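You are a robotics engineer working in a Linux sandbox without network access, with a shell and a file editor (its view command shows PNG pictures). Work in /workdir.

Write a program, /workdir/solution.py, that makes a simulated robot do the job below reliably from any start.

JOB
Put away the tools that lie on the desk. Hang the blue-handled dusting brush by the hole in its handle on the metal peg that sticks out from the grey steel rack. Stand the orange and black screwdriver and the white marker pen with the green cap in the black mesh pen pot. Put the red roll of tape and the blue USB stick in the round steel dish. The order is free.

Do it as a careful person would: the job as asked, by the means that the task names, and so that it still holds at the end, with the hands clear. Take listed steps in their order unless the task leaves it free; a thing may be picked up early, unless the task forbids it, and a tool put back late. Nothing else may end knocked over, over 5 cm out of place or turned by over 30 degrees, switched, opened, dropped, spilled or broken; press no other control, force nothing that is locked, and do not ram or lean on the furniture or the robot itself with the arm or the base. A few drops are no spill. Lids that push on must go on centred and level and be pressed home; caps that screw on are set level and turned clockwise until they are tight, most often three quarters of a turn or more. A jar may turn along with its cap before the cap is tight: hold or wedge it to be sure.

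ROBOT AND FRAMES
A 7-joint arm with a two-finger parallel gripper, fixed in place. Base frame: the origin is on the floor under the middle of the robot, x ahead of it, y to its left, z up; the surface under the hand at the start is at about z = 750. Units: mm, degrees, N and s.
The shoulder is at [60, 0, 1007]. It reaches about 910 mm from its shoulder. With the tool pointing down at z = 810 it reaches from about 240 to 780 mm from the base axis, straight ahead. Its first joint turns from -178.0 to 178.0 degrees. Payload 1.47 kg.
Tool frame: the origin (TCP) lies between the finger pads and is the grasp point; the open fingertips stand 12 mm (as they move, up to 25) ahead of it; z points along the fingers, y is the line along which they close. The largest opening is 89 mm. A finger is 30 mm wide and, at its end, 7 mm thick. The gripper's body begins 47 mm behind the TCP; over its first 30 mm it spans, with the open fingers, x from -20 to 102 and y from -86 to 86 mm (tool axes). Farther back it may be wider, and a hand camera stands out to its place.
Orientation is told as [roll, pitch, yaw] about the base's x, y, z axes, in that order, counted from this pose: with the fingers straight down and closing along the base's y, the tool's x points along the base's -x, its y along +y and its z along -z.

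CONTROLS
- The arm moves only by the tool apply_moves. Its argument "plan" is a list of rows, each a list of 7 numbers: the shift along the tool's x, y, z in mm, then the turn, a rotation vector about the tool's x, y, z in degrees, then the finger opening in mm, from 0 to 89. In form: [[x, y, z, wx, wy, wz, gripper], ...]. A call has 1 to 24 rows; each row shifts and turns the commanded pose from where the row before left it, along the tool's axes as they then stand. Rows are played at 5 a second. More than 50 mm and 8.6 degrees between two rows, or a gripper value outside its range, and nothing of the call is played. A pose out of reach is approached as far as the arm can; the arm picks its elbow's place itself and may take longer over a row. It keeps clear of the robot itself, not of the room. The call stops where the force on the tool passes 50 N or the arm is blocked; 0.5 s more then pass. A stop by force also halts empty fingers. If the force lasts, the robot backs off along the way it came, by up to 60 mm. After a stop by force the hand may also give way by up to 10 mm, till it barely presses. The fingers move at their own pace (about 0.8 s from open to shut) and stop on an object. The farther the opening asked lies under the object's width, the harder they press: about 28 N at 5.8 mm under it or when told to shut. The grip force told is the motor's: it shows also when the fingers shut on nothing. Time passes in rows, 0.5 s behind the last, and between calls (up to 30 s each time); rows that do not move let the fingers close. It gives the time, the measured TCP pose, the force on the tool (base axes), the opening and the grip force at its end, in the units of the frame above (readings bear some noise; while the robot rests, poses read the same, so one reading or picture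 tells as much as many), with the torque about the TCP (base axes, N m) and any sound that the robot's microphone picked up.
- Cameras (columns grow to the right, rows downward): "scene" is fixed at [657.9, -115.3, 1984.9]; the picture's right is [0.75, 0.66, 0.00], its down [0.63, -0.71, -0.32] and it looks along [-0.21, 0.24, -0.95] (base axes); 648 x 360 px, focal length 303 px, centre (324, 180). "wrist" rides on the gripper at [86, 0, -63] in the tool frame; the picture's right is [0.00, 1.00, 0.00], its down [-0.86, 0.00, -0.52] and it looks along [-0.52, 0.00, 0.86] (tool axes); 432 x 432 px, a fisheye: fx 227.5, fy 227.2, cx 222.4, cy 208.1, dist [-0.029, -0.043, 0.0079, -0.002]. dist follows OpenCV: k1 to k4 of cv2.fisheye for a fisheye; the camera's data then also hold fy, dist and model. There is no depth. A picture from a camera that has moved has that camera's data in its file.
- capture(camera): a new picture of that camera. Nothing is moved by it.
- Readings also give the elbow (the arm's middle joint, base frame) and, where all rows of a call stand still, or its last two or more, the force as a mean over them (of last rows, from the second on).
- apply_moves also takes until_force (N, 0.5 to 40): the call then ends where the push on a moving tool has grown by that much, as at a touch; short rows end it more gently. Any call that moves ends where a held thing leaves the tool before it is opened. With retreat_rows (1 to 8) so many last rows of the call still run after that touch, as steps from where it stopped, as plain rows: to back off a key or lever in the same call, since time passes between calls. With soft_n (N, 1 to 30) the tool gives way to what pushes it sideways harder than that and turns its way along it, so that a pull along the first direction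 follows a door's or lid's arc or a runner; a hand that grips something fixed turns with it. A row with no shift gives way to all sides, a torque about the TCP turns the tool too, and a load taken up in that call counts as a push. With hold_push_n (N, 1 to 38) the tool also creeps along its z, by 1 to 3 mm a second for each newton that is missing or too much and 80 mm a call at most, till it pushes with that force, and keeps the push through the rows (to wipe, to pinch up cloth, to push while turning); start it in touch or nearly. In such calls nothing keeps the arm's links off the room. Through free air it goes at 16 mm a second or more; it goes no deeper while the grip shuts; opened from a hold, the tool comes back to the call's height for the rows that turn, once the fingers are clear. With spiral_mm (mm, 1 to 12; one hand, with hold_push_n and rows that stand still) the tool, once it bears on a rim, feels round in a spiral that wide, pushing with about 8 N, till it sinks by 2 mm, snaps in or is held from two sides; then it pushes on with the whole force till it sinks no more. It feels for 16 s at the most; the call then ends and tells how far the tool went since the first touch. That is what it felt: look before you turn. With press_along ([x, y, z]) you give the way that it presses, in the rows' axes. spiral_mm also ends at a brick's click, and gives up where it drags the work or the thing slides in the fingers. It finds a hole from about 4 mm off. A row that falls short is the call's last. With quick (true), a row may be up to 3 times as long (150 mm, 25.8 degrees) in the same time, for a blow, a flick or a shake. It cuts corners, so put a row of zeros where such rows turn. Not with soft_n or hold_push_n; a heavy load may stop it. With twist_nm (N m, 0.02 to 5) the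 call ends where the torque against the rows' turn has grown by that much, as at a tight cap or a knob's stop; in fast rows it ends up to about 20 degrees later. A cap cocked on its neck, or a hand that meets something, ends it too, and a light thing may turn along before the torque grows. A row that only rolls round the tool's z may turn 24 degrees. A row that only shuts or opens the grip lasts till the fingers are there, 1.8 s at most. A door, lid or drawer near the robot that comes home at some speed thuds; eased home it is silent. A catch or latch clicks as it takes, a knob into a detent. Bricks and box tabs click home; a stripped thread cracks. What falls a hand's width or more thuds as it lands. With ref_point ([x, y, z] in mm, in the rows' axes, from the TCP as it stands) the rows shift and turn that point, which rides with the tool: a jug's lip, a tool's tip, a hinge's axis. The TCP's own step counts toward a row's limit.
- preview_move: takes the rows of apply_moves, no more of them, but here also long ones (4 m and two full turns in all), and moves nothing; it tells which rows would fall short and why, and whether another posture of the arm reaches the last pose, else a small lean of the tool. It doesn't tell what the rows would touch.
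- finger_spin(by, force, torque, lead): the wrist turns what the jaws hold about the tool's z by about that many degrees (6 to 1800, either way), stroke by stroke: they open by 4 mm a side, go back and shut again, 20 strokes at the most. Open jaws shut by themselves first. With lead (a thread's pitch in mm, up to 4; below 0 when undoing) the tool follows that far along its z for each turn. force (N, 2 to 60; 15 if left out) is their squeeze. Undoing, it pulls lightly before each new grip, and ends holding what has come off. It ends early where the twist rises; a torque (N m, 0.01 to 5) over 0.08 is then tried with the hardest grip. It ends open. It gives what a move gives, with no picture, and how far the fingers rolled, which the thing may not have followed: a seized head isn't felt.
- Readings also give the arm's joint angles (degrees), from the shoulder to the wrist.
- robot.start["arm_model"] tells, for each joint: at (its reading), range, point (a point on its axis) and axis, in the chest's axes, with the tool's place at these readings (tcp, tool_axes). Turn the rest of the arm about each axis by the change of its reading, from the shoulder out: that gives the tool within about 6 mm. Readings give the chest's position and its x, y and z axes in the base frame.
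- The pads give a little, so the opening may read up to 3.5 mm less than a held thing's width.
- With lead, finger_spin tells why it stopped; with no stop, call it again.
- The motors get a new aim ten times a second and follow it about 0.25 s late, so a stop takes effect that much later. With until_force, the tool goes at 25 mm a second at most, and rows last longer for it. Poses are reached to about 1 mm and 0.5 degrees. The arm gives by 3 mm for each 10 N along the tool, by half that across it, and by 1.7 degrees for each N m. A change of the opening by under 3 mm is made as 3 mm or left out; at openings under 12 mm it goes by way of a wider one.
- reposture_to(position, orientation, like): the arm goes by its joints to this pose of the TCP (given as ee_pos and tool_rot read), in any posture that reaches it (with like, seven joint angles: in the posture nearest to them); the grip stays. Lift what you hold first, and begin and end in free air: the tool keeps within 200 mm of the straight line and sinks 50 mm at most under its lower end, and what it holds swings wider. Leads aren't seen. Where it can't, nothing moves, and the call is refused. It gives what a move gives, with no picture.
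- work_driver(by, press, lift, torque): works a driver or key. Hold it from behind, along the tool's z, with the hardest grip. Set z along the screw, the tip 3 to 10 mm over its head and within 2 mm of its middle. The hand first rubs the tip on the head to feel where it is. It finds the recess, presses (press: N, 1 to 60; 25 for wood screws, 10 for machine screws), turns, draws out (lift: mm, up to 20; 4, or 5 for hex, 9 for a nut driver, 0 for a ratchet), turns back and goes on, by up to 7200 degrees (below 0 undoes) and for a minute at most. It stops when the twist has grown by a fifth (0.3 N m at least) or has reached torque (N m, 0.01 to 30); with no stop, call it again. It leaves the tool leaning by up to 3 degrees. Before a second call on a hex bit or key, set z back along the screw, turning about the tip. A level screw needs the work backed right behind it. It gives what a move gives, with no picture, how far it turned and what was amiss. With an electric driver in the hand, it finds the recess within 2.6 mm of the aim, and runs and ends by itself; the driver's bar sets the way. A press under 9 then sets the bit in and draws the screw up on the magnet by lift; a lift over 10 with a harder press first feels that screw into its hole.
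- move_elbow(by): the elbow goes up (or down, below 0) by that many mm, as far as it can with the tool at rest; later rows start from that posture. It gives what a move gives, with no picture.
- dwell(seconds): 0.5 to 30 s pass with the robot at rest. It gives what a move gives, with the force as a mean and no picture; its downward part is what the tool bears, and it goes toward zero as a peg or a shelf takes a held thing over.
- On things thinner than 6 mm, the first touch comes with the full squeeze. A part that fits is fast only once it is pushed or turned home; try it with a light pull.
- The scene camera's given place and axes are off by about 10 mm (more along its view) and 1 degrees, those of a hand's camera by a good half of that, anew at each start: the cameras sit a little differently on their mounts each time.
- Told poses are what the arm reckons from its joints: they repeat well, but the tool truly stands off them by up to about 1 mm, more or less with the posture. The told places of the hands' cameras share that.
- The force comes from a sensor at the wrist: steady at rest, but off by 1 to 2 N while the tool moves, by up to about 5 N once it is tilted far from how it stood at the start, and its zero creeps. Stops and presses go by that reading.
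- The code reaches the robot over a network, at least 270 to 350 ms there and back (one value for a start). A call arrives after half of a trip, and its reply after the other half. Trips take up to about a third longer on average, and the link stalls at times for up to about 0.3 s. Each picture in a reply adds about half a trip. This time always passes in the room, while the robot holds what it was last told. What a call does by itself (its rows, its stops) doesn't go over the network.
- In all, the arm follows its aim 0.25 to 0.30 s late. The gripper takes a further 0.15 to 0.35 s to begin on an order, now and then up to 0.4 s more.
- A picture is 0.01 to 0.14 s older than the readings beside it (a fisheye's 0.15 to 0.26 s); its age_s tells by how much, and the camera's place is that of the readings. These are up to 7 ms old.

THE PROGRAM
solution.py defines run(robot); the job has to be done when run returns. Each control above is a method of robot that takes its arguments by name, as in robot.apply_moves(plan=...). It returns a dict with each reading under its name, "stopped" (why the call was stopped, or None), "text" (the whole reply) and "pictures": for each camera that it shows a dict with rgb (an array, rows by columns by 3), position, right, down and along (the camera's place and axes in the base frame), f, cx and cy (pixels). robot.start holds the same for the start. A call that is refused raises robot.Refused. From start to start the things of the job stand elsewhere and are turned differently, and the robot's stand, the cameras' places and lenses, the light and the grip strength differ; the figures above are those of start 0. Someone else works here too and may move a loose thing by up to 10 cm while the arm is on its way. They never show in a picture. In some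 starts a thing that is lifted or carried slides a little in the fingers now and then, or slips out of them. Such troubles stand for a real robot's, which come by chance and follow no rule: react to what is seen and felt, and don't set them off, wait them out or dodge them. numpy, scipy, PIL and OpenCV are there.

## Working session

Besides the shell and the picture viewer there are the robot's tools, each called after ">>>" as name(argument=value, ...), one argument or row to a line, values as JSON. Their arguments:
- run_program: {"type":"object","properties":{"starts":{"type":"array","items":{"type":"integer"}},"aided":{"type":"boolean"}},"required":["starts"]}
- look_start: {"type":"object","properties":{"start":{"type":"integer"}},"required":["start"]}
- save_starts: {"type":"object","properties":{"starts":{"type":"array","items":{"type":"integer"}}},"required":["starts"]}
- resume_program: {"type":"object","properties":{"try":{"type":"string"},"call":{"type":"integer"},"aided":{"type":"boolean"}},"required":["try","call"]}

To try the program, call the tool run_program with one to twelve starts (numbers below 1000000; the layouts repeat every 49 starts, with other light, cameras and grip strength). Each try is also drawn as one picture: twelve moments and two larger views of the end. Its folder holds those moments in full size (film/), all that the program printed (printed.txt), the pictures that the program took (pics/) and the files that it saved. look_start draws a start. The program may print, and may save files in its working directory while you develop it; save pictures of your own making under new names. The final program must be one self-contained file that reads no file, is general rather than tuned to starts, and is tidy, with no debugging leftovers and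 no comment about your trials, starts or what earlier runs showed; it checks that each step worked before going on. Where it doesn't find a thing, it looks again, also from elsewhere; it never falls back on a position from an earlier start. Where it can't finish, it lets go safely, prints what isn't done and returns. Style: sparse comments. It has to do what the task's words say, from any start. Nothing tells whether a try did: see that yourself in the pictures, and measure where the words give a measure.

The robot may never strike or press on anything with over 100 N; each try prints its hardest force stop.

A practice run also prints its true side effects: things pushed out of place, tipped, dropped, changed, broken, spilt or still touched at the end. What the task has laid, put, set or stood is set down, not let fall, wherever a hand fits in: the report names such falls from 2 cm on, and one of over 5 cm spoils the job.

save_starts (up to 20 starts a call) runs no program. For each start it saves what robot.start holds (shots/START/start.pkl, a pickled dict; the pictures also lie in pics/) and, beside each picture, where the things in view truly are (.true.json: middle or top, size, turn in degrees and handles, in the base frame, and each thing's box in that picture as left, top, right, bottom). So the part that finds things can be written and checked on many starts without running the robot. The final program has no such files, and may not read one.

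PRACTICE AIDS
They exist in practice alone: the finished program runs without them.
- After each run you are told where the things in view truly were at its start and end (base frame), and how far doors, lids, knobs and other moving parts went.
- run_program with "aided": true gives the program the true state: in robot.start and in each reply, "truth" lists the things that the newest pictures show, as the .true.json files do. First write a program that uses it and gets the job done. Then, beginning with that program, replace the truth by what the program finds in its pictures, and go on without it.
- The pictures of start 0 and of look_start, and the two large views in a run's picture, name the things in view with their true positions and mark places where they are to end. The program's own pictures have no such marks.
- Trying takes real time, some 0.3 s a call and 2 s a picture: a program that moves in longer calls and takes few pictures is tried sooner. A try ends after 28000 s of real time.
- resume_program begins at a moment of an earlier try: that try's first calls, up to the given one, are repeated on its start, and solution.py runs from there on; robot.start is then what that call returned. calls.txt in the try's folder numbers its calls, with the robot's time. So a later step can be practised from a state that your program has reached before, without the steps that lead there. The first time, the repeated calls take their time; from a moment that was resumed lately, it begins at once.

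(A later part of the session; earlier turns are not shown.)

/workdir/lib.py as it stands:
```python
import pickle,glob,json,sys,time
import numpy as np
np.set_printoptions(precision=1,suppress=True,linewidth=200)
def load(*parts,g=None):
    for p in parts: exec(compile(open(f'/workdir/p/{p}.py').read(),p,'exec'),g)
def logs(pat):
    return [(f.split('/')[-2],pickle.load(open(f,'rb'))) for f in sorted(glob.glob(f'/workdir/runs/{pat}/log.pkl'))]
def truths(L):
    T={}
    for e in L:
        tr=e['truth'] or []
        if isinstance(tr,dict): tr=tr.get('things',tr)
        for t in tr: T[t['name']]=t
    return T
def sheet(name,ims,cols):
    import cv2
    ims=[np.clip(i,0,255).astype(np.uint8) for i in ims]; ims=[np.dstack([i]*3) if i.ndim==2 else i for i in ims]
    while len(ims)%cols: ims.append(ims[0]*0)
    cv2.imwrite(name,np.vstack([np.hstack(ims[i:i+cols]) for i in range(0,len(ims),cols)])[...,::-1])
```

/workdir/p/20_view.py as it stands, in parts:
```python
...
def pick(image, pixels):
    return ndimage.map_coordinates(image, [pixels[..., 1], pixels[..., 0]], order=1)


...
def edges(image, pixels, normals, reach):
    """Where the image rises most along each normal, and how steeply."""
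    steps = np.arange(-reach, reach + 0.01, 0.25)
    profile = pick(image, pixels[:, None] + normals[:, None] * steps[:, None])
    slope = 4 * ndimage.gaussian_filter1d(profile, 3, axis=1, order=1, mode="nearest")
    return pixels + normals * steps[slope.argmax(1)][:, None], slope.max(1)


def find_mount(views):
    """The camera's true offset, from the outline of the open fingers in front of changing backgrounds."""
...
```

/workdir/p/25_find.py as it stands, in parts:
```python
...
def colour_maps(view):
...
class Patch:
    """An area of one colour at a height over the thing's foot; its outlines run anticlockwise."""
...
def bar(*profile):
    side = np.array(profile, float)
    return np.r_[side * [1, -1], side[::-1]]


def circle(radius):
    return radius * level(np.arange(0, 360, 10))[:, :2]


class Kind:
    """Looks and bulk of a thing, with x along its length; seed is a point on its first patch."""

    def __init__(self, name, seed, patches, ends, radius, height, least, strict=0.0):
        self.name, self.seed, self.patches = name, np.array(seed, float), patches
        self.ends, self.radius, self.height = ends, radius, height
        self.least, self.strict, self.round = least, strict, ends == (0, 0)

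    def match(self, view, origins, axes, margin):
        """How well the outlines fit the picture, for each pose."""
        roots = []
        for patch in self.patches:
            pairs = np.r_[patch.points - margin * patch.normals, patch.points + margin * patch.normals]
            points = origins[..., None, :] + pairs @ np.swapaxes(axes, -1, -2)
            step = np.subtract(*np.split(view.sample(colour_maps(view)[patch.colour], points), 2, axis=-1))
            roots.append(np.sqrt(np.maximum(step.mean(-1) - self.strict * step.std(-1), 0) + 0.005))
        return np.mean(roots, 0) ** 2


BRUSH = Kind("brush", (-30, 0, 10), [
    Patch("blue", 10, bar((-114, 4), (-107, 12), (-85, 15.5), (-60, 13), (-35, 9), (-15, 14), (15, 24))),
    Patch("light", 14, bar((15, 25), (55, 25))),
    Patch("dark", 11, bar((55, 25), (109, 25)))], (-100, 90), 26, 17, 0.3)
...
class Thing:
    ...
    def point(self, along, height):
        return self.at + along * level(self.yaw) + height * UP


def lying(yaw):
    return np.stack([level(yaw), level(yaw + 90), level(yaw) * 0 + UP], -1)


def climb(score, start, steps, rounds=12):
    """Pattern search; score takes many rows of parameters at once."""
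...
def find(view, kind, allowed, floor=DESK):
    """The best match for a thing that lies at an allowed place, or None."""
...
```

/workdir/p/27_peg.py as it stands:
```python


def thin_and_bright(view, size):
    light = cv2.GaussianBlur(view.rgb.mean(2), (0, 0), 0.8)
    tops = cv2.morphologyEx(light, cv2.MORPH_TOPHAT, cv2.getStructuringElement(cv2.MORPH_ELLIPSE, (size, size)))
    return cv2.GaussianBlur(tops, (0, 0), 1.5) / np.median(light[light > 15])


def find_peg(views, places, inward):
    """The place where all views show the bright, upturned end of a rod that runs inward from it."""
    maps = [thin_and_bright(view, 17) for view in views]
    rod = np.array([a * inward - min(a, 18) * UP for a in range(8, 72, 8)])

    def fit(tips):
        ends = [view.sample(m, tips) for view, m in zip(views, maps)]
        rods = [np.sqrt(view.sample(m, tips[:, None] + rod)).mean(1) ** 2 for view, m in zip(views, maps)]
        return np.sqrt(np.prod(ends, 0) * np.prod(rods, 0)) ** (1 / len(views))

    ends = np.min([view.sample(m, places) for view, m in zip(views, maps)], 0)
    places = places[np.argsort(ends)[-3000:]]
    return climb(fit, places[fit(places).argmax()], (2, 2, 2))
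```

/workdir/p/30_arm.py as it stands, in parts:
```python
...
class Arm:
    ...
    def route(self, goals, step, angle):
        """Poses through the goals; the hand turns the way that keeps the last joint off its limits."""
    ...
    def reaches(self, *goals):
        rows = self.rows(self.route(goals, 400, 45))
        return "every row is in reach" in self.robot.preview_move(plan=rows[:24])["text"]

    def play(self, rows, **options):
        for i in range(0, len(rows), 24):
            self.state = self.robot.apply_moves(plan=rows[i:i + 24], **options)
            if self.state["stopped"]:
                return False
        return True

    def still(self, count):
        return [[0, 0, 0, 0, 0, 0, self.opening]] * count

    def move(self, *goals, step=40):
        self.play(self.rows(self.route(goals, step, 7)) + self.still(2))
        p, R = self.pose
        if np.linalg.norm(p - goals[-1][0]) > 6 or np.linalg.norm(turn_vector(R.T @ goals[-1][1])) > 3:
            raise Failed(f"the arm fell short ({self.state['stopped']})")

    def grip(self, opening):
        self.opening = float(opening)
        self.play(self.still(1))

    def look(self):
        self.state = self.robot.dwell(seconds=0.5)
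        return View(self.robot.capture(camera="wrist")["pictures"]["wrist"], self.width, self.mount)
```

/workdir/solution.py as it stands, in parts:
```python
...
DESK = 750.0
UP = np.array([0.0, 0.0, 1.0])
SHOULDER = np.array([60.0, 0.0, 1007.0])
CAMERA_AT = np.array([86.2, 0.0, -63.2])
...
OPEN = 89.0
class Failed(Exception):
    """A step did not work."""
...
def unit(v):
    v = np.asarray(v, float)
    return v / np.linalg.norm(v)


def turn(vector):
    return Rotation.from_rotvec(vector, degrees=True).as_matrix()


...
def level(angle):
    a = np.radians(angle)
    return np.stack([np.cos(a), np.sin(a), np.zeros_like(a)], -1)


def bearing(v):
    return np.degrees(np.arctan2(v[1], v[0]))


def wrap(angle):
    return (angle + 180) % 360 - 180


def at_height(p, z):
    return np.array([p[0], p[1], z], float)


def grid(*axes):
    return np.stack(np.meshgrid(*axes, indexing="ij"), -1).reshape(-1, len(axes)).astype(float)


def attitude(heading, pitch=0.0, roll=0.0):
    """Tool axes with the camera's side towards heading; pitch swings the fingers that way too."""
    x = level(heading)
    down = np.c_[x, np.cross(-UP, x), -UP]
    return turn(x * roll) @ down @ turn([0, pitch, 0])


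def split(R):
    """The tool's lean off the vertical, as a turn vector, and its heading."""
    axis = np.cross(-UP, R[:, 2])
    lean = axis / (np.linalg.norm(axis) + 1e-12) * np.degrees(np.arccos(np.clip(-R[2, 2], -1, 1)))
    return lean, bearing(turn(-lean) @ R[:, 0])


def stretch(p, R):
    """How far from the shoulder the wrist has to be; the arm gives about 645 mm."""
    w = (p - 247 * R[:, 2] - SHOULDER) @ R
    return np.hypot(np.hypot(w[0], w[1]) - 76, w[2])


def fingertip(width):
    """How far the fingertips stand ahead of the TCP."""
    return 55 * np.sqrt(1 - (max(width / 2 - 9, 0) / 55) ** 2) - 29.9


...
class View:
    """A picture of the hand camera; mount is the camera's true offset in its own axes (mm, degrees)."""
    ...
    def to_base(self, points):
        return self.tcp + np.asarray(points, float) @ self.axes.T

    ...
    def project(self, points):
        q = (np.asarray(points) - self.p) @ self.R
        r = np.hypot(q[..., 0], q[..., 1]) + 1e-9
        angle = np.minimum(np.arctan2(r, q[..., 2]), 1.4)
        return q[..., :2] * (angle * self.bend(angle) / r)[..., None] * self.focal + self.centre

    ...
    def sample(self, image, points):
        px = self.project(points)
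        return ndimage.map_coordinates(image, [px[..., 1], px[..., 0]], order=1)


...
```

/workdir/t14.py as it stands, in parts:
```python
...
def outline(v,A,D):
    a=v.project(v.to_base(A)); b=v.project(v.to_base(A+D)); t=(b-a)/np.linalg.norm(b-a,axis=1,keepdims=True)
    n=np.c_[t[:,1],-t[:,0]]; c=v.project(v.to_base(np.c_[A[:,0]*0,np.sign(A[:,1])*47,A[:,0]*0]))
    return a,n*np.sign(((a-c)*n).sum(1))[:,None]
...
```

View /workdir/v/a.png

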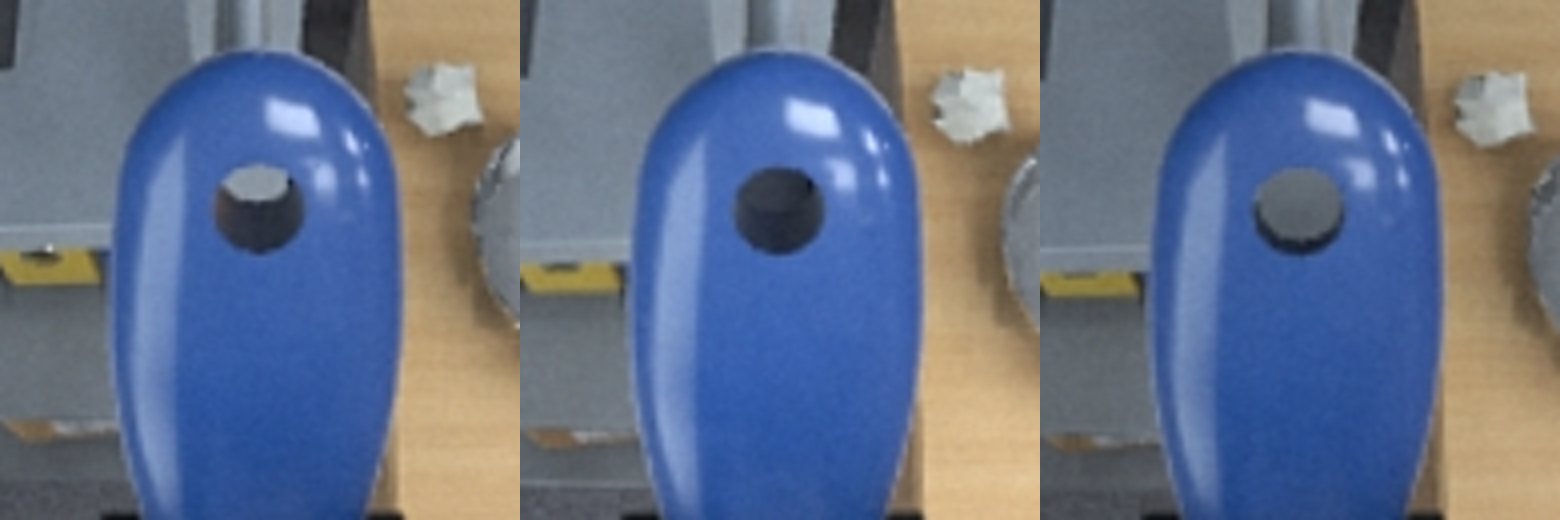

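```bash
cd /workdir; python3 - <<'E'
s=open('/workdir/p/25_find.py').read()
i=s.index('class Kind:'); j=s.index('    def match')
s=s[:i]+'''class Kind:
    """A thing's looks, with x along its length; seed lies on its first patch, least is the match it needs."""

    def __init__(self, name, height, seed, least, patches, strict=0.0, holds=(), width=0.0):
        self.name, self.height, self.seed, self.patches = name, height, np.array(seed, float), patches
        self.least, self.strict, self.holds, self.width = least, strict, holds, width
        self.outline = np.concatenate([patch.points for patch in patches]) * [1, 1, 0]
        self.round = np.ptp(self.outline[:, 0]) < 1.2 * np.ptp(self.outline[:, 1])
        self.reach = np.linalg.norm(self.outline, axis=1).max()

'''+s[j:]
i=s.index('BRUSH = Kind'); j=s.index('def lying')
s=s[:i]+'''BRUSH = Kind("brush", 17, (-30, 0, 10), 0.3, [
    Patch("blue", 10, bar((-114, 4), (-107, 12), (-85, 15.5), (-60, 13), (-35, 9), (-15, 14), (15, 24))),
    Patch("light", 14, bar((15, 25), (55, 25))),
    Patch("dark", 11, bar((55, 25), (109, 25)))], holds=(-40.5,), width=26)
SCREWDRIVER = Kind("screwdriver", 31, (-12, 0, 18), 0.3, [
    Patch("orange", 18, bar((-24, 12), (0, 12))),
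    Patch("orange", 18, bar((-103, 7), (-87, 16))),
    Patch("dark", 18, bar((-87, 16), (-60, 16), (-24, 13))),
    Patch("grey", 10, bar((0, 3), (98, 3)))], holds=(-58,), width=31)
MARKER = Kind("marker", 18, (28, 0, 10), 0.35, [
    Patch("green", 10, bar((22, 9.5), (69, 9))),
    Patch("light", 10, bar((-60, 8.5), (20, 8.5)))], holds=(50, -48), width=18)
TAPE = Kind("tape", 19, (25, 0, 19), 0.35, [
    Patch("red", 18, circle(31), circle(20)[::-1])], holds=(0,), width=62)
STICK = Kind("USB stick", 9, (-20, 0, 7), 0.42, [
    Patch("blue", 7, bar((-29, 9), (16, 9))),
    Patch("grey", 6, bar((17, 6), (29, 6)))], strict=0.7, holds=(-5,), width=18)
POT = Kind("pen pot", 98, (39, 0, 97), 0.28, [
    Patch("dark", 97, circle(41), circle(36.5)[::-1]),
    Patch("dark", 97, circle(41)),
    Patch("black", 5, circle(40))])
DISH = Kind("dish", 42, (0, 0, 17), 0.35, [Patch("grey", 42, circle(74))])
POT_FLOOR, DISH_FLOOR = DESK + 7, DESK + 17


class Thing:
    def __init__(self, kind, at, yaw, score=0.0):
        self.kind, self.at, self.yaw, self.score = kind, at, 0.0 if kind.round else yaw, score

    def columns(self):
        """Upright cylinders that cover it, as rows of x, y, top and radius."""
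        kind = self.kind
        spine = np.array([[0, kind.reach]]) if kind.round else kind.outline[kind.outline[:, 1] > 0, :2]
        return np.c_[self.at + spine[:, :1] * level(self.yaw) + kind.height * UP, spine[:, 1]]


'''+s[j:]
open('/workdir/p/25_find.py','w').write(s)
E
cat > p/26_desk.py <<'E'


class Desk:
    """The desk's front left corner and edges, from where a picture shows its wood."""

    def __init__(self, view):
        wood = grid(np.arange(-300, 1100, 4), np.arange(-900, 1000, 4), [DESK])
        wood = wood[np.hypot(wood[:, 0], wood[:, 1]) < 1000]
        bright = colour_maps(view)["wood"] * (colour_maps(view)["dark"] < 0.4)
        wood = wood[view.sample(bright, wood) > 0.7]
        if len(wood) < 2000:
            raise Failed("the desk is not in view")

        def edge(distances):
            counts, marks = np.histogram(distances, np.arange(-1000, 1000, 2))
            rise = np.convolve(counts, [1] * 10 + [-1] * 10, "same")
            return rise.max(), marks[rise.argmax()]

        fronts = {angle: edge(wood @ level(angle)) for angle in np.arange(-90, 120, 0.5)}
        self.heading = max(fronts, key=lambda angle: fronts[angle][0] * (fronts[angle][1] > 100))
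        self.axes = np.array([level(self.heading - 90), level(self.heading), UP])
        front = fronts[self.heading][1]
        left = edge(wood[wood @ self.axes[1] < front + 400] @ self.axes[0])[1]
        self.corner = [left, front, 0] @ self.axes

    def at(self, places):
        """Base coordinates of places given as along the front edge, inward and height."""
        return self.corner + np.asarray(places, float) @ self.axes

    def holds(self, points, depth):
        along, inward, _ = ((points - self.corner) @ self.axes.T).T
        return (along > -20) & (along < 900) & (inward > -20) & (inward < depth)
E
cat >> p/27_peg.py <<'E'


def find_peg_end(views, guess):
    """The middle of the peg's end face, from close views that face it."""
    axes = views[0].axes
    ring = level(np.arange(0, 360, 10)) @ axes.T

    def fit(shifts):
        middles = guess + (shifts @ axes.T)[:, None]
        steps = [view.sample(view.rgb[..., 2], middles + 3.4 * ring) - view.sample(view.rgb[..., 2], middles + 4.5 * ring)
                 for view in views]
        return np.sqrt(np.maximum(steps, 0)).mean((0, 2))

    shifts = grid(np.arange(-9, 9.1, 0.6), np.arange(-9, 9.1, 0.6), np.arange(-12, 14.1, 1.3))
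    shift, score = climb(fit, shifts[fit(shifts).argmax()], (0.3, 0.3, 0.6))
    return guess + axes @ shift, score


def find_hole(view):
    """The middle of the hole on the near face of the held brush, in the tool's axes."""
    side = np.array([(-35, 14.6), (-30, 15.25), (-25, 15.6), (-20, 15.65), (-15, 15.55), (-10, 15.3), (-5, 14.6),
                     (0, 13.8), (4, 12.7), (8, 10.6), (11.3, 6.8)])
    rim = np.r_[side * [1, -1], [(13.3, 0)], side[::-1]]
    ring = level(np.arange(0, 360, 15))
    points = np.r_[np.c_[rim, np.full(len(rim), 7)], 4.25 * ring]
    normals = np.cross(np.c_[np.gradient(rim, axis=0), np.zeros(len(rim))], UP)
    normals = np.r_[normals / np.linalg.norm(normals, axis=1, keepdims=True), -ring]
    image = view.rgb[..., 0] - view.rgb[..., 2]

    def pixels(poses, margin=0.0):
        """A brush that has shifted has swung about the finger pads."""
        swing = np.arctan2(10.5 - poses[:, 2], poses[:, 0])
        axes = Rotation.from_euler("zy", np.c_[np.radians(poses[:, 3]), swing]).as_matrix()
        return view.project(view.to_base(poses[:, None, :3] + (points + margin * normals) @ axes.swapaxes(1, 2)))

    poses = grid(np.arange(40, 86, 1.2), np.arange(-5, 5.1, 1), np.arange(-14, 40, 2), [0])
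    steps = np.clip(pick(image, pixels(poses, 1.3)) - pick(image, pixels(poses, -1.3)), -20, 40)
    pose = poses[steps.mean(1).argmax()]
    for reach in (4, 3, 2):
        at, out = pixels(pose[None])[0], pixels(pose[None], 1)[0]
        out = (out - at) / np.linalg.norm(out - at, axis=1, keepdims=True)
        found, strength = edges(image, at, out, reach)
        fit = least_squares(lambda q: ((pixels(q[None])[0] - found) * out).sum(1), pose, loss="cauchy", f_scale=0.4)
        pose = fit.x
    if np.median(abs(fit.fun)) > 0.5 or np.median(strength[len(rim):]) < 4:
        raise Failed("the hole in the brush is not in view")
    return pose[:3]
E
cat > p/40_plan.py <<'E'


# ---------------------------------------------------------------- planning

def hand_points(width):
    y, tip = width / 2, fingertip(width)
    half = np.r_[grid((-15, 0, 15), (y, y + 7), (tip,)), grid((-15, 15), (y + 10,), (tip - 14, tip - 30)),
                 grid((-15, 15), (y + 26,), (tip - 44,)), grid((-20, 20), (y + 42,), (-47, -77)),
                 grid((-20, 20), (0, 30), (-47,)), grid((-40, 40), (0, 45), (-80, -130, -180, -240)),
                 grid((50, 75, 102), (0, 25), (-47, -90))]
    return np.r_[half, half * [1, -1, 1]]


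def clearance(points, columns):
    """Distance of each point from the nearest upright cylinder."""
    if not len(columns):
        return np.full(points.shape[:-1], 1000.0)
    offset = points[..., None, :] - columns[:, :3]
    return np.maximum(np.hypot(offset[..., 0], offset[..., 1]) - columns[:, 3], offset[..., 2]).min(-1)


def strain(p, R):
    """A cost that grows near the limits of the arm."""
    twist = abs(wrap(split(R)[1] - bearing(p - SHOULDER)))
    far = stretch(p, R)
    if far > 642 or twist > 172:
        return np.inf
    return max(far - 610, 0) / 15 + max(280 - far, 0) / 30 + max(twist - 120, 0) / 40


def overhead(point, height):
    """A pose from which the camera looks down on the point."""
    out = point - SHOULDER
    R = attitude(bearing(out), np.clip((np.hypot(*out[:2]) - 200) / 12, 10, 33))
    return at_height(point, DESK + height) - R @ CAMERA_AT, R


class Grasp:
    """A way to hold a lying thing: where along it, how the hand is turned to it, and how far it opens."""

    def __init__(self, kind, along, yaw, pitch, roll, spare):
        self.kind, self.along, self.opening = kind, along, kind.width + 2 * spare
        self.R = attitude(yaw, pitch, roll)
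        self.foot = np.array([-np.sign(along), 0, 0])
        pads = np.concatenate([grid((-15, 15), (-w / 2 - 7, w / 2 + 7), (fingertip(w),))
                               for w in (kind.width, self.opening)])
        middle = np.array([along, 0, kind.height / 2]) + 17 * np.sin(np.radians(pitch)) * level(yaw)
        height = (2.0 if roll == 0 else 1.0) - (pads @ self.R[2]).min()
        self.p = middle + (height - middle[2]) / self.R[2, 2] * self.R[:, 2]
        self.bite = fingertip(kind.width) - (middle - self.p) @ self.R[:, 2]

    def pose(self, at, axes):
        """The tool's pose when the thing's foot is at that place, with those axes."""
        return at + axes @ self.p, axes @ self.R

    def on(self, thing):
        return self.pose(thing.at, lying(thing.yaw))

    def carried(self):
        """The thing's outline in the tool's axes."""
        return (self.kind.outline[::3] - self.p) @ self.R


def grasps(kind):
    """All ways to hold a kind of thing, with what speaks against each."""
    if kind is BRUSH:
        for skew, pitch, spare in itertools.product((0, -6, 6, -11, 11), (0,), (12, 7)):
            yield abs(skew) / 4 + (spare < 12), Grasp(kind, kind.holds[0], 180 + skew, pitch, 0, spare)
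    elif kind is TAPE:
        for yaw, pitch, spare in itertools.product(range(0, 360, 15), (12, 20, 28, 36), (10, 6)):
            yield pitch / 20 + (spare < 10), Grasp(kind, 0, yaw, pitch, 0, spare)
    elif kind is STICK:
        for yaw, pitch, roll, spare in itertools.product((0, 180), (12, 0, -12, 24, -24), (0, -6, 6), (10, 6)):
            yield abs(pitch - 10) / 15 + abs(roll) / 2 + (spare < 10), Grasp(kind, kind.holds[0], yaw, pitch, roll, spare)
    else:
        for along, side, tilt, roll, spare in itertools.product(
                kind.holds, (1, -1), (36, 26, 14, 0, -12), (0, -8, 8, -15, 15, -21, 21), (10, 5)):
            yaw = 0 if along * side < 0 else 180
            cost = (36 - tilt) / 16 + abs(roll) / 5 + (spare < 10) + 0.7 * (side < 0) + 0.5 * (along != kind.holds[0])
            yield cost, Grasp(kind, along, yaw, tilt * side, roll, spare)


def dish_places(grasp, dish, others):
    """Poses that lay the held thing on the dish's floor, best first, each with the thing as it will lie."""
    kind = grasp.kind
    offsets = np.concatenate([radius * level(np.arange(0, 360, 30)) for radius in (8, 14, 20, 26, 33)])
    fingers = hand_points(kind.width + 6) @ grasp.R.T + grasp.p
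    points = np.r_[kind.outline[::2], fingers[fingers[:, 2] < 30]]
    found = []
    for yaw in np.arange(0, 360, 15.0):
        moved = points @ lying(yaw).T + offsets[:, None]
        wall = (60 + 0.4 * np.minimum(moved[..., 2], 25) - np.hypot(moved[..., 0], moved[..., 1])).min(1)
        room = np.minimum(wall, clearance(moved + at_height(dish.at, DISH_FLOOR), others).min(1))
        costs = -np.minimum(room, 6) / 1.5 - (0 if len(others) else np.linalg.norm(offsets, axis=1) / 8)
        for i in np.argsort(costs)[:3]:
            laid = Thing(kind, at_height(dish.at + offsets[i], DISH_FLOOR), yaw)
            p, R = grasp.pose(laid.at, lying(yaw))
            away = R[:, 2] @ unit(at_height(p - SHOULDER, 0))
            found.append((costs[i] + strain(p + 50 * UP, R) - 4 * away, p, R, laid))
    return [entry[1:] for entry in sorted(found, key=lambda entry: entry[0]) if entry[0] < np.inf]


def pot_places(grasp, pot, columns, others):
    """Poses that stand the held pen on the pot's floor, best first, each with its foot and its axis."""
    kind, found = grasp.kind, []
    length = (kind.outline @ grasp.foot).max()
    foot = length * grasp.foot + (9 if kind is MARKER else 5) * UP
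    axis = unit(foot - [grasp.along, 0, kind.height / 2])
    hand = hand_points(kind.width + 14)
    for heading, lean, aside in itertools.product(range(0, 360, 15), (22, 16, 10), (0, -16, 16) if others else (0,)):
        across = level(heading + 90)
        down = turn(across * (90 - lean)) @ level(heading)
        axes = turn(across * (90 - lean - np.degrees(np.arcsin(-axis[2])))) @ lying(heading - bearing(axis))
        end = at_height(pot.at, POT_FLOOR) + aside * across + 55 * np.tan(np.radians(lean)) * level(heading)
        p, R = grasp.pose(end - axes @ foot, axes)
        cost = strain(p, R) + strain(p - 115 * down, R) + abs(lean - 22) / 15 + split(R)[0] @ split(R)[0] / 2500
        if cost == np.inf:
            continue
        room = clearance(p + hand @ R.T, columns).min()
        line = end - np.arange(0, 130, 6)[:, None] * down
        gap = min([np.linalg.norm(line[:, None] - other, axis=2).min() for other in others], default=20)
        if room > 3:
            cost += max(14 - room, 0) / 4 + max(18 - gap, 0) / 3 - R[:, 2] @ unit(at_height(p - SHOULDER, 0))
            found.append((cost, p, R, end, down))
    return [entry[1:] for entry in sorted(found, key=lambda entry: entry[0])]
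E
cat > p/50_job.py <<'E'


# ---------------------------------------------------------------- the job

TOOLS = (STICK, TAPE, BRUSH, MARKER, SCREWDRIVER)


class Job:
    def __init__(self, robot):
        self.arm = Arm(robot)
        self.first_view = View(robot.start["pictures"]["wrist"], self.arm.width, self.arm.mount)
        self.desk = Desk(self.first_view)
        self.things = {}
        self.in_dish, self.in_pot = {}, {}
        self.peg = self.held = None

    # ---- what stands in the way

    def columns(self, *but):
        rows = [thing.columns() for kind, thing in self.things.items() if kind not in but]
        rows += [np.c_[line, np.full(len(line), kind.width / 2)] + [0, 0, 5, 0] for kind, line in self.in_pot.items()]
        if self.peg is not None:
            rows.append(np.array([[*(self.peg + a * self.desk.axes[1] + 20 * UP), 30] for a in (20, 60, 100)]))
        return np.concatenate(rows or [np.zeros((0, 4))])

    def travel(self, goal):
        """Up, across and down to the goal, just high enough to clear everything."""
        arm = self.arm
        (p, R), (p1, R1) = arm.pose, goal
        points = hand_points(arm.width)
        points = np.r_[points, self.held.carried()] if self.held else points
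        columns = self.columns()
        for z in np.arange(DESK + 50, DESK + 480, 15):
            goals = [(at_height(p, max(p[2], z)), R), (at_height(p1, max(p1[2], z)), R1)]
            swept = np.array([q + points @ S.T for q, S in arm.route(goals, 25, 12) if q[2] > z - 1])
            if swept[..., 2].min() > DESK + 38 and clearance(swept[swept[..., 2] < DESK + 260], self.low(columns)).min(initial=99) > 16:
                break
        arm.move(*goals, goal)

    def low(self, columns):
        return columns[columns[:, 2] < DESK + 260]

    # ---- looking

    def search(self, views, kind, near=None):
        """The best match on the desk in any of the views, away from the other things."""
        others = self.columns(kind) * [1, 1, 1, 0.7]

        def allowed(points):
            free = self.desk.holds(points, 390 if kind in TOOLS else 520)
            if kind is STICK or kind is TAPE:
                free &= clearance(points, others) > 0
            return free if near is None else free & (np.linalg.norm(points - near, axis=1) < 125 + kind.reach)

        return max(filter(None, [find(view, kind, allowed) for view in views]), key=lambda t: t.score, default=None)

    def look_down(self, point, height):
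        self.travel(overhead(point, height))
        return self.arm.look()

    def begin(self):
        arm = self.arm
        above = self.desk.at((300, 80, arm.pose[0][2]))
        arm.move((above, attitude(bearing(above - SHOULDER), 20)))
        arm.state = arm.robot.move_elbow(by=300)
        views = self.survey()
        arm.mount[:] = find_mount(views + [self.first_view])
        self.take_stock(views, (DISH, POT, BRUSH, SCREWDRIVER, MARKER, TAPE, STICK))

    def survey(self):
        return [self.look_down(self.desk.at((along, inward, DESK)), 350)
                for along, inward in ((580, 130), (360, 150), (140, 190))]

    def take_stock(self, views, kinds):
        for kind in kinds:
            self.things.pop(kind, None)
        for kind in kinds:
            thing = self.search(views, kind)
            if thing:
                self.things[kind] = thing

    def hunt(self, kind):
        """Looks for a missing thing from other places."""
        self.things.pop(kind, None)
        for along, inward in ((90, 60), (120, 260), (330, 280), (330, 60), (540, 60), (560, 250), (720, 120)):
            goal = overhead(self.desk.at((along, inward, DESK)), 330)
            if strain(*goal) < np.inf:
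                self.travel(goal)
                self.take_stock([self.arm.look()], [kind])
                if kind in self.things:
                    return
        raise Failed(f"the {kind.name} is nowhere to be seen")

    def follow(self, view, kind):
        """Takes the thing's place from the picture; tells how far it has moved, or None if it is not seen."""
        old = self.things[kind]
        new = self.search([view], kind, old.at)
        if new is None:
            return None
        self.things[kind] = new
        shift = new.at - old.at
        if kind is POT:
            self.in_pot = {pen: line + shift for pen, line in self.in_pot.items()}
        if kind is DISH:
            for thing in self.in_dish.values():
                thing.at = thing.at + shift
        return np.linalg.norm(shift) + abs(wrap(new.yaw - old.yaw))

    def check_on(self, kind, height):
        """A fresh look at the pot or the dish, from beside what the hand holds."""
        for aside in (65, -65, 0):
            at = self.things[kind].at
            goal = overhead(at + aside * level(bearing(at - SHOULDER) + 90), height)
            if strain(*goal) < np.inf:
                self.travel(goal)
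                if self.follow(self.arm.look(), kind) is not None:
                    return self.things[kind]
        self.hunt(kind)
        return self.things[kind]

    def locate_peg(self):
        views = []
        middle = self.desk.at((-80, 220, 0))
        places = self.desk.at(grid(np.arange(-220, 20, 3), np.arange(120, 330, 3), np.arange(980, 1230, 3)))
        for stations in (((130, 60, 1250), (110, 30, 1330), (60, 50, 1290)), ((170, 110, 1300), (90, 0, 1260), (20, 30, 1310))):
            for eye in self.desk.at(stations):
                R = attitude(bearing(middle - eye), 58)
                self.travel((eye - R @ CAMERA_AT, R))
                views.append(self.arm.look())
            tip, score = find_peg(views[-3:], places, self.desk.axes[1])
            if score > 0.35:
                self.peg = tip + 3 * (UP - self.desk.axes[1])
                return
        raise Failed("the peg is nowhere to be seen")

    # ---- taking and putting down

    def can_place(self, grasp):
        if grasp.kind in (TAPE, STICK):
            return bool(dish_places(grasp, self.things[DISH], []))
        return grasp.kind is BRUSH or bool(pot_places(grasp, self.things[POT], self.columns(grasp.kind), []))

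    def choose_grasp(self, thing):
        columns, ranked = self.columns(thing.kind), []
        for cost, grasp in grasps(thing.kind):
            p, R = grasp.on(thing)
            cost += strain(p, R) + strain(p + 90 * UP, R)
            if cost < np.inf and grasp.bite > -1:
                hand = p + hand_points(grasp.opening) @ R.T
                room = min(clearance(hand, columns).min(), 4 + hand[hand_points(grasp.opening)[:, 2] < -40, 2].min() - DESK - 14)
                if room > 0:
                    ranked.append((cost + max(14 - room, 0) / 4, grasp))
        for _, grasp in sorted(ranked, key=lambda entry: entry[0])[:25]:
            p, R = grasp.on(thing)
            if self.can_place(grasp) and self.arm.reaches((p + 90 * UP, R), (p, R)):
                return grasp
        raise Failed(f"no way to take the {thing.kind.name}")

    def take(self, kind):
        arm = self.arm
        arm.grip(OPEN)
        moved = np.inf
        for _ in range(5):
            if moved is None:
                self.hunt(kind)
            if moved is None or moved > 15:
                grasp = self.choose_grasp(self.things[kind])
            p, R = grasp.on(self.things[kind])
            self.travel((p + 90 * UP, R))
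            moved = self.follow(arm.look(), kind)
            if moved is not None and moved <= 15:
                break
        else:
            raise Failed(f"the {kind.name} does not stay in view")
        thing = self.things[kind]
        p, R = grasp.on(thing)
        arm.grip(grasp.opening)
        arm.move((p + 90 * UP, R), (p + (kind.height + 8) * UP, R))
        arm.feel(p - arm.pose[0], 5)
        if arm.pose[0][2] > p[2] + 3.5:
            raise Failed(f"something is under the fingers at the {kind.name}")
        arm.grip(0)
        if abs(arm.width - kind.width) > 6:
            raise Failed(f"the {kind.name} is not between the fingers")
        self.held, self.source = grasp, self.things.pop(kind)
        arm.move((p + 40 * UP, R), step=15)
        self.check_hold()

    def check_hold(self):
        if self.arm.width < self.held.kind.width - 9:
            raise Failed(f"the {self.held.kind.name} has slipped out")

    def let_go(self, spare=7):
        self.arm.grip(min(self.arm.width + spare, OPEN))
        self.held = None

    def lay_in_dish(self):
        arm, kind = self.arm, self.held.kind
        dish = self.check_on(DISH, 290)
        others = np.concatenate([thing.columns() for thing in self.in_dish.values()] or [np.zeros((0, 4))])
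        for p, R, laid in dish_places(self.held, dish, others)[:12]:
            if arm.reaches((p + 50 * UP, R), (p, R)):
                break
        else:
            raise Failed("the dish is out of reach")
        self.travel((p + 45 * UP, R))
        self.check_hold()
        arm.feel(-50 * UP, 3.5)
        if arm.pose[0][2] > p[2] + 14:
            raise Failed(f"the {kind.name} does not reach the dish's floor")
        self.let_go()
        self.in_dish[kind] = laid
        arm.move((p + 60 * UP, R), step=15)

    def stand_in_pot(self):
        arm, kind = self.arm, self.held.kind
        pot = self.check_on(POT, 370)
        for p, R, foot, down in pot_places(self.held, pot, self.columns(), list(self.in_pot.values()))[:20]:
            if arm.reaches((p - 120 * down, R), (p, R)):
                break
        else:
            raise Failed("the pot is out of reach")
        self.travel((p - 120 * down, R))
        self.check_hold()
        arm.feel(130 * down, 4)
        if arm.pose[0][2] > p[2] + 18:
            raise Failed(f"the {kind.name} does not reach the pot's floor")
        self.let_go(14)
        outward = -unit(at_height(down, 0))
        rest = unit(0.55 * outward + UP)
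        length = np.ptp(kind.outline[:, 0])
        self.in_pot[kind] = foot - (26 + (foot - pot.at) @ outward) * outward + np.arange(0, length, 6)[:, None] * rest
        p = arm.pose[0] - 45 * R[:, 2]
        arm.move((p, R), (p + 40 * UP, R), step=15)

    def put_away(self, kind):
        for needed in (kind, DISH if kind in (TAPE, STICK) else POT)[:1 if kind is BRUSH else 2]:
            if needed not in self.things:
                self.hunt(needed)
        if kind is BRUSH and self.peg is None:
            self.locate_peg()
        self.take(kind)
        if kind is BRUSH:
            self.hang()
        elif kind in (TAPE, STICK):
            self.lay_in_dish()
        else:
            self.stand_in_pot()


def run(robot):
    job = Job(robot)
    job.begin()
    for kind in (STICK, TAPE, MARKER, SCREWDRIVER):
        job.put_away(kind)
    job.survey()
E
python3 - <<'E'
s=open('/workdir/p/30_arm.py').read()
s=s.replace('''    def grip(self''','''    def feel(self, shift, force):
        """Moves straight on, slowly at the end, until it touches something; tells whether it did."""
        p, R = self.pose
        shift = np.asarray(shift, float)
        slow = p + shift * max(0, 1 - 22 / np.linalg.norm(shift))
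        marks = np.r_[np.linspace(p, slow, 2 + int(np.linalg.norm(slow - p) / 10))[:-1], np.linspace(slow, p + shift, 11)]
        touched = not self.play(self.rows([(mark, R) for mark in marks]), until_force=force)
        self.play(self.still(2))
        return touched

    def grip(self''')
open('/workdir/p/30_arm.py','w').write(s)
E
cat > p/dev.py <<'E'


# ---- development wrapper
import pickle, time, traceback
np.set_printoptions(precision=1, suppress=True, linewidth=200)
NAMES = {'brush': 'dusting brush', 'screwdriver': 'cross screwdriver', 'marker': 'marker pen', 'tape': 'insulating tape', 'USB stick': 'usb stick', 'pen pot': 'pen pot', 'dish': 'steel parts dish'}
class Tap:
    def __init__(s, robot):
        s.r = robot; s.start = robot.start; s.Refused = robot.Refused; s.log = []; s.last = robot.start; s.n = 0; s.truth = {}; s.tag = 'start'; s.job = None
        if 'pictures' in s.start and 'grip_width' in s.start: s.keep(s.start)
    def keep(s, out):
        tr = out.get('truth') or []
        if isinstance(tr, dict): tr = tr['things']
        for t in tr:
            old = s.truth.get(t['name'])
            s.truth[t['name']] = t
        held = s.job and s.job.held
        if 'wrist' in out['pictures']:
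            s.log.append(dict(pic=out['pictures']['wrist'], truth=tr, n=s.n, tag=s.tag, mount=s.job and s.job.arm.mount.copy(), held=held and (held.kind.name, held.p, held.R, held.foot),
                              state={k: v for k, v in s.last.items() if k not in ('pictures', 'truth', 'text')}))
        if held and NAMES[held.kind.name] in [t['name'] for t in tr]:
            t = s.truth[NAMES[held.kind.name]]; p, R = s.job.arm.pose
            mid = ([0, 0, held.kind.height / 2] - held.p) @ held.R; ax = R @ held.R[0]
            say('   in hand', (np.array(t['centre']) - p) @ R - mid, 'tilt', t['tilt'], 'vs %.0f' % np.degrees(np.arcsin(abs(ax[2]))), 'w', s.job.arm.width)
    def __getattr__(s, name):
        def call(**kw):
            out = getattr(s.r, name)(**kw); s.n += 1
            if 'ee_pos' in out: s.last = out
            if name == 'capture': s.keep(out)
            if out.get('stopped') and not ('until_force' in kw and 'touch' in out['stopped']): say('   stopped:', out['stopped'][:150])
            return out
        return call
NOTES = []
def say(*a): NOTES.append('[%d] ' % TAP.n + ' '.join(map(str, a)))
def spy(owner, name, after=None):
    fn = getattr(owner, name)
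    def wrapped(self, *a, **k):
        if owner is Job: TAP.job = self; old = TAP.tag; TAP.tag = name
        try: out = fn(self, *a, **k)
        except Failed as e:
            if not getattr(e, 'said', 0): say('!! FAILED in', name, e); e.said = 1
            raise
        finally:
            if owner is Job: TAP.tag = old
        if after: after(self, out, *a)
        return out
    setattr(owner, name, wrapped)
def err(job, kind):
    t = TAP.truth.get(NAMES[kind.name]); th = job.things.get(kind)
    if not th: return kind.name + ' missing'
    if not t: return '%s %.2f' % (kind.name, th.score)
    return '%s %.2f %s %.0f' % (kind.name, th.score, (th.at - t['centre'])[:2], 0 if kind.round else wrap(th.yaw - t['yaw']))
def gr(job, g, thing):
    p, R = g.on(thing); return say('grasp', g.kind.name, g.along, 'lean', np.round(split(g.R)[0][:2]), 'yaw %.0f' % split(g.R)[1], 'open', g.opening, 'bite %.1f' % g.bite, 'stretch %.0f' % stretch(p, R), 'twist %.0f' % wrap(split(R)[1] - bearing(p - SHOULDER)))
spy(Job, 'begin', lambda j, o: say('mount', j.arm.mount, '; '.join(err(j, k) for k in (*TOOLS, POT, DISH))))
spy(Job, 'follow', lambda j, o, v, k: say('  follow', err(j, k), 'moved', o and round(o)))
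spy(Job, 'choose_grasp', gr)
spy(Job, 'take', lambda j, o, k: say('took', k.name, 'w', j.arm.width))
spy(Job, 'let_go', lambda j, o, *a: say('let go at', j.arm.pose[0], 'lean %.0f' % np.linalg.norm(split(j.arm.pose[1])[0]), 'J', np.round(j.arm.state['joint angles'])))
spy(Arm, 'feel', lambda a, o, *k: say('  feel', o, 'z %.1f' % a.pose[0][2], 'F', a.force))
for _n in ('hunt', 'check_on', 'locate_peg', 'lay_in_dish', 'stand_in_pot', 'survey', 'put_away'): spy(Job, _n)
exec(globals().get('EXTRA', ''))
_run = run
def run(robot):
    global TAP
    TAP = Tap(robot); t = time.process_time()
    try: _run(TAP)
    except Exception: print(traceback.format_exc()[-700:])
    pickle.dump(TAP.log, open('log.pkl', 'wb')); open('notes.txt', 'w').write('\n'.join(NOTES) + '\ncpu %.0f\n' % (time.process_time() - t))
    for n in NOTES:
        if '!!' in n: print(n)
E
cat > mk.sh <<'E'
cd /workdir; cat p/[1-9]*.py $@ > solution.py; python3 -c "import ast;ast.parse(open('solution.py').read())"
E
chmod +x mk.sh; ./mk.sh p/dev.py
cat > t27.py <<'E'
from lib import *
load('10_base','20_view','25_find','26_desk','27_peg','30_arm','40_plan','50_job',g=globals())
K={'dusting brush':BRUSH,'cross screwdriver':SCREWDRIVER,'marker pen':MARKER,'insulating tape':TAPE,'usb stick':STICK,'pen pot':POT,'steel parts dish':DISH}
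class Rob: pass
for s in map(int,sys.argv[1:]) if sys.argv[1:] else range(40):
    r=Rob(); r.start=pickle.load(open(f'shots/{s}/start.pkl','rb')); T={}
    for f in glob.glob(f'shots/{s}/pics/*.true.json'):
        for t in json.load(open(f))['things']: T[t['name']]=t
    j=Job(r); j.arm.reaches=lambda *g:True
    pg=T['rack peg']; o=np.array(pg['top'])+79*level(pg['yaw'])-254*level(pg['yaw']+90)
    out='%2d %s %.1f'%(s,((j.desk.corner-o)@j.desk.axes.T)[:2].round(),j.desk.heading-90-pg['yaw']); t0=time.time()
    j.things={k:Thing(k,at_height(T[n]['centre'],750),T[n]['yaw']) for n,k in K.items()}
    for k in TOOLS:
        th=j.things[k]
        try: g=j.choose_grasp(th)
        except Failed as e: out+=' | !!!! '+k.name; continue
        p,R=g.on(th); l=split(g.R)[0]
        out+=' | %s %d %s o%d'%(k.name[:2],g.along,np.round([np.degrees(np.arcsin(g.R[:,2]@(g.foot if k in(MARKER,SCREWDRIVER) else unit(g.R[:,0]*[1,1,0])))),np.degrees(np.arcsin(g.R[2,1]))]).astype(int),g.opening-k.width)
        del j.things[k]
        if k in(MARKER,SCREWDRIVER):
            pl=pot_places(g,j.things[POT],j.columns(),list(j.in_pot.values()))
            if not pl: out+=' NOPOT'; continue
            p,R,foot,down=pl[0]; out+=' T%d L%d'%(np.linalg.norm(split(R)[0]),np.degrees(np.arccos(-down[2]))+.5)
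            ow=-unit(at_height(down,0)); j.in_pot[k]=foot-(26+(foot-j.things[POT].at)@ow)*ow+np.arange(0,135,6)[:,None]*unit(.55*ow+UP)
    print(out,'%.0fs'%(time.time()-t0))
E
python3 t27.py
```

```text
 0 [6. 8.] 0.0 | !!!! USB stick | ta 0 [12  0] o20 | br -40 [0 0] o24 | ma -48 [14  8] o20 T66 L10 | sc -58 [26  0] o20 T38 L22 1s
 1 [ 2. -2.] 0.0 | US -5 [12  0] o20 | ta 0 [12  0] o20 | br -40 [0 0] o24 | ma -48 [26  0] o20 T47 L16 | sc -58 [0 0] o20 T64 L22 1s
 2 [-14.   4.] -0.5 | US -5 [12  0] o20 | ta 0 [12  0] o20 | br -40 [0 0] o24 | !!!! marker | sc -58 [0 0] o10 T64 L22 2s
 3 [-2.  5.] -0.5 | US -5 [12  0] o20 | ta 0 [20  0] o20 | br -40 [0 0] o24 | ma -48 [26  0] o20 T47 L16 | sc -58 [0 0] o20 T64 L22 1s
 4 [ 3. -4.] 0.0 | US -5 [12  0] o20 | ta 0 [12  0] o20 | br -40 [0 0] o24 | !!!! marker | sc -58 [14  0] o20 T50 L22 1s
 5 [ -7. -14.] 0.0 | US -5 [0 0] o20 | ta 0 [12  0] o20 | br -40 [0 0] o24 | !!!! marker | sc -58 [36  0] o20 T28 L22 2s
 6 [ -9. -18.] 0.0 | !!!! USB stick | ta 0 [12  0] o20 | br -40 [0 0] o24 | ma -48 [26  0] o20 T47 L16 | sc -58 [14  0] o20 T50 L22 1s
 7 [-7. -4.] 0.5 | US -5 [0 0] o20 | ta 0 [12  0] o20 | br -40 [0 0] o24 | ma 50 [-12   0] o20 T91 L10 | sc -58 [ 26 -15] o20 T39 L22 1s
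 8 [ 9. -8.] 0.5 | US -5 [12  0] o20 | ta 0 [12  0] o20 | br -40 [0 0] o24 | ma -48 [26  0] o20 T47 L16 | sc -58 [-12   0] o20 T76 L22 1s
 9 [-1.  2.] 0.0 | US -5 [12  0] o20 | ta 0 [12  0] o20 | br -40 [0 0] o24 | ma 50 [-12 -15] o20 T92 L10 | sc -58 [36  0] o20 T28 L22 1s
10 [8. 2.] -0.5 | US -5 [12  0] o20 | ta 0 [12  0] o20 | br -40 [0 0] o24 | ma -48 [26  0] o20 T47 L16 | sc -58 [0 0] o20 T64 L22 1s
11 [-5. -6.] 0.0 | US -5 [-12   0] o20 | ta 0 [12  0] o20 | br -40 [0 0] o24 | ma -48 [26  0] o20 T47 L16 | sc -58 [26  0] o20 T38 L22 2s
12 [ 8. -4.] 0.5 | US -5 [12  0] o20 | ta 0 [12  0] o20 | br -40 [0 0] o24 | ma -48 [26  0] o20 T47 L16 | sc -58 [26  0] o20 T38 L22 1s
13 [3. 6.] 0.0 | US -5 [0 0] o20 | ta 0 [12  0] o20 | br -40 [0 0] o24 | ma -48 [26  0] o20 T47 L16 | sc -58 [36  0] o20 T28 L22 1s
14 [15.  6.] 0.0 | US -5 [12  0] o20 | ta 0 [12  0] o20 | br -40 [0 0] o24 | ma -48 [26  0] o20 T47 L16 | sc -58 [14  0] o20 T50 L22 1s
15 [-0. 10.] -0.5 | US -5 [12  0] o20 | ta 0 [12  0] o20 | br -40 [0 0] o24 | ma -48 [26  0] o20 T47 L16 | sc -58 [36  0] o20 T28 L22 1s
16 [ 15. -18.] 0.0 | US -5 [12  0] o20 | ta 0 [12  0] o20 | br -40 [0 0] o24 | ma -48 [14  0] o20 T59 L16 | sc -58 [0 0] o20 T64 L22 1s
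17 [12. -2.] 0.5 | US -5 [12  0] o20 | ta 0 [12  0] o20 | br -40 [0 0] o24 | ma -48 [26  0] o20 T47 L16 | sc -58 [36  0] o20 T28 L22 1s
18 [2. 6.] -0.5 | US -5 [12  0] o20 | ta 0 [12  0] o20 | br -40 [0 0] o24 | ma 50 [-12   0] o20 T91 L10 | sc -58 [36  0] o20 T28 L22 1s
19 [ 6. 10.] -0.5 | US -5 [12  0] o20 | ta 0 [28  0] o20 | br -40 [0 0] o24 | ma -48 [14  0] o20 T59 L16 | sc -58 [-12   0] o20 T82 L16 1s
20 [-15.  -2.] 0.0 | US -5 [12  0] o20 | ta 0 [12  0] o20 | br -40 [0 0] o24 | ma 50 [-12   0] o20 T91 L10 | sc -58 [-12   0] o20 T88 L10 1s
21 [7. 0.] 0.0 | US -5 [12  0] o20 | ta 0 [12  0] o20 | br -40 [0 0] o24 | ma -48 [26  0] o20 T47 L16 | sc -58 [0 0] o20 T64 L22 1s
22 [-7. -2.] 0.0 | US -5 [12  0] o20 | ta 0 [12  0] o20 | br -40 [0 0] o24 | ma -48 [26  0] o20 T47 L16 | sc -58 [-12  -8] o20 T76 L22 1s
23 [-20.   9.] -0.5 | US -5 [12  0] o20 | ta 0 [12  0] o20 | br -40 [0 0] o24 | ma -48 [26  0] o20 T47 L16 | sc -58 [36  0] o20 T28 L22 1s
24 [ -9. -16.] 0.5 | US -5 [12  0] o20 | ta 0 [12  0] o20 | br -40 [0 0] o24 | ma 50 [-12   8] o20 T92 L10 | sc -58 [-12 -21] o20 T77 L22 2s
25 [ 1. 11.] -0.5 | US -5 [12  0] o20 | ta 0 [12  0] o20 | br -40 [0 0] o24 | ma -48 [14  0] o20 T59 L16 | sc -58 [36 15] o20 T29 L22 1s
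26 [ -8. -10.] -0.5 | US -5 [12  0] o20 | ta 0 [28  0] o20 | br -40 [0 0] o24 | ma -48 [26  0] o20 T47 L16 | sc -58 [14  0] o20 T50 L22 1s
27 [ 4. -8.] -0.5 | US -5 [12  0] o20 | ta 0 [12  0] o20 | br -40 [0 0] o24 | ma -48 [26  0] o10 T47 L16 | sc -58 [ 26 -15] o20 T39 L22 1s
28 [ 1. -2.] 0.0 | US -5 [12  0] o20 | ta 0 [12  0] o20 | br -40 [0 0] o24 | ma -48 [  0 -21] o20 T80 L10 | sc -58 [36  0] o20 T28 L22 1s
29 [ 0. -6.] -0.5 | US -5 [12  0] o20 | ta 0 [12  0] o20 | br -40 [0 0] o24 | ma -48 [26  0] o20 T47 L16 | sc -58 [36 -8] o20 T28 L22 1s
30 [15. -8.] 0.0 | US -5 [12  0] o20 | ta 0 [28  0] o20 | !!!! brush | ma -48 [26  0] o20 T47 L16 | sc -58 [14  0] o20 T50 L22 1s
31 [ 2. -2.] 0.0 | US -5 [12  0] o20 | ta 0 [12  0] o20 | br -40 [0 0] o24 | ma 50 [-12  -8] o20 T92 L10 | sc -58 [26  0] o20 T38 L22 2s
32 [5. 8.] 0.0 | US -5 [0 0] o20 | ta 0 [12  0] o20 | br -40 [0 0] o24 | ma -48 [26  0] o20 T47 L16 | sc -58 [36  0] o20 T28 L22 1s
33 [-6.  1.] -0.5 | US -5 [12  0] o20 | ta 0 [12  0] o20 | br -40 [0 0] o24 | ma -48 [26  0] o10 T47 L16 | sc -58 [36  0] o20 T28 L22 1s
34 [-13.   3.] -1.0 | US -5 [12  0] o20 | ta 0 [20  0] o20 | br -40 [0 0] o24 | ma -48 [26  0] o20 T47 L16 | sc -58 [36  0] o20 T28 L22 1s
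35 [1. 2.] 0.0 | US -5 [12  0] o20 | ta 0 [12  0] o20 | br -40 [0 0] o24 | ma -48 [26  0] o20 T47 L16 | sc -58 [14  0] o20 T50 L22 1s
36 [ 6. -6.] -0.5 | US -5 [12  0] o20 | ta 0 [12  0] o20 | br -40 [0 0] o24 | ma -48 [26  0] o20 T47 L16 | sc -58 [36  0] o20 T28 L22 1s
37 [-6.  2.] 0.5 | US -5 [12  0] o20 | ta 0 [28  0] o20 | br -40 [0 0] o24 | ma -48 [ 0 15] o20 T80 L10 | sc -58 [26  0] o20 T38 L22 1s
38 [-2. -2.] 0.5 | US -5 [0 0] o20 | ta 0 [12  0] o20 | br -40 [0 0] o24 | ma -48 [26  0] o20 T47 L16 | sc -58 [36  0] o20 T28 L22 1s
39 [-4.  6.] 0.5 | US -5 [12  0] o20 | ta 0 [12  0] o20 | br -40 [0 0] o24 | ma -48 [26  0] o20 T47 L16 | sc -58 [36  0] o20 T28 L22 1s
```

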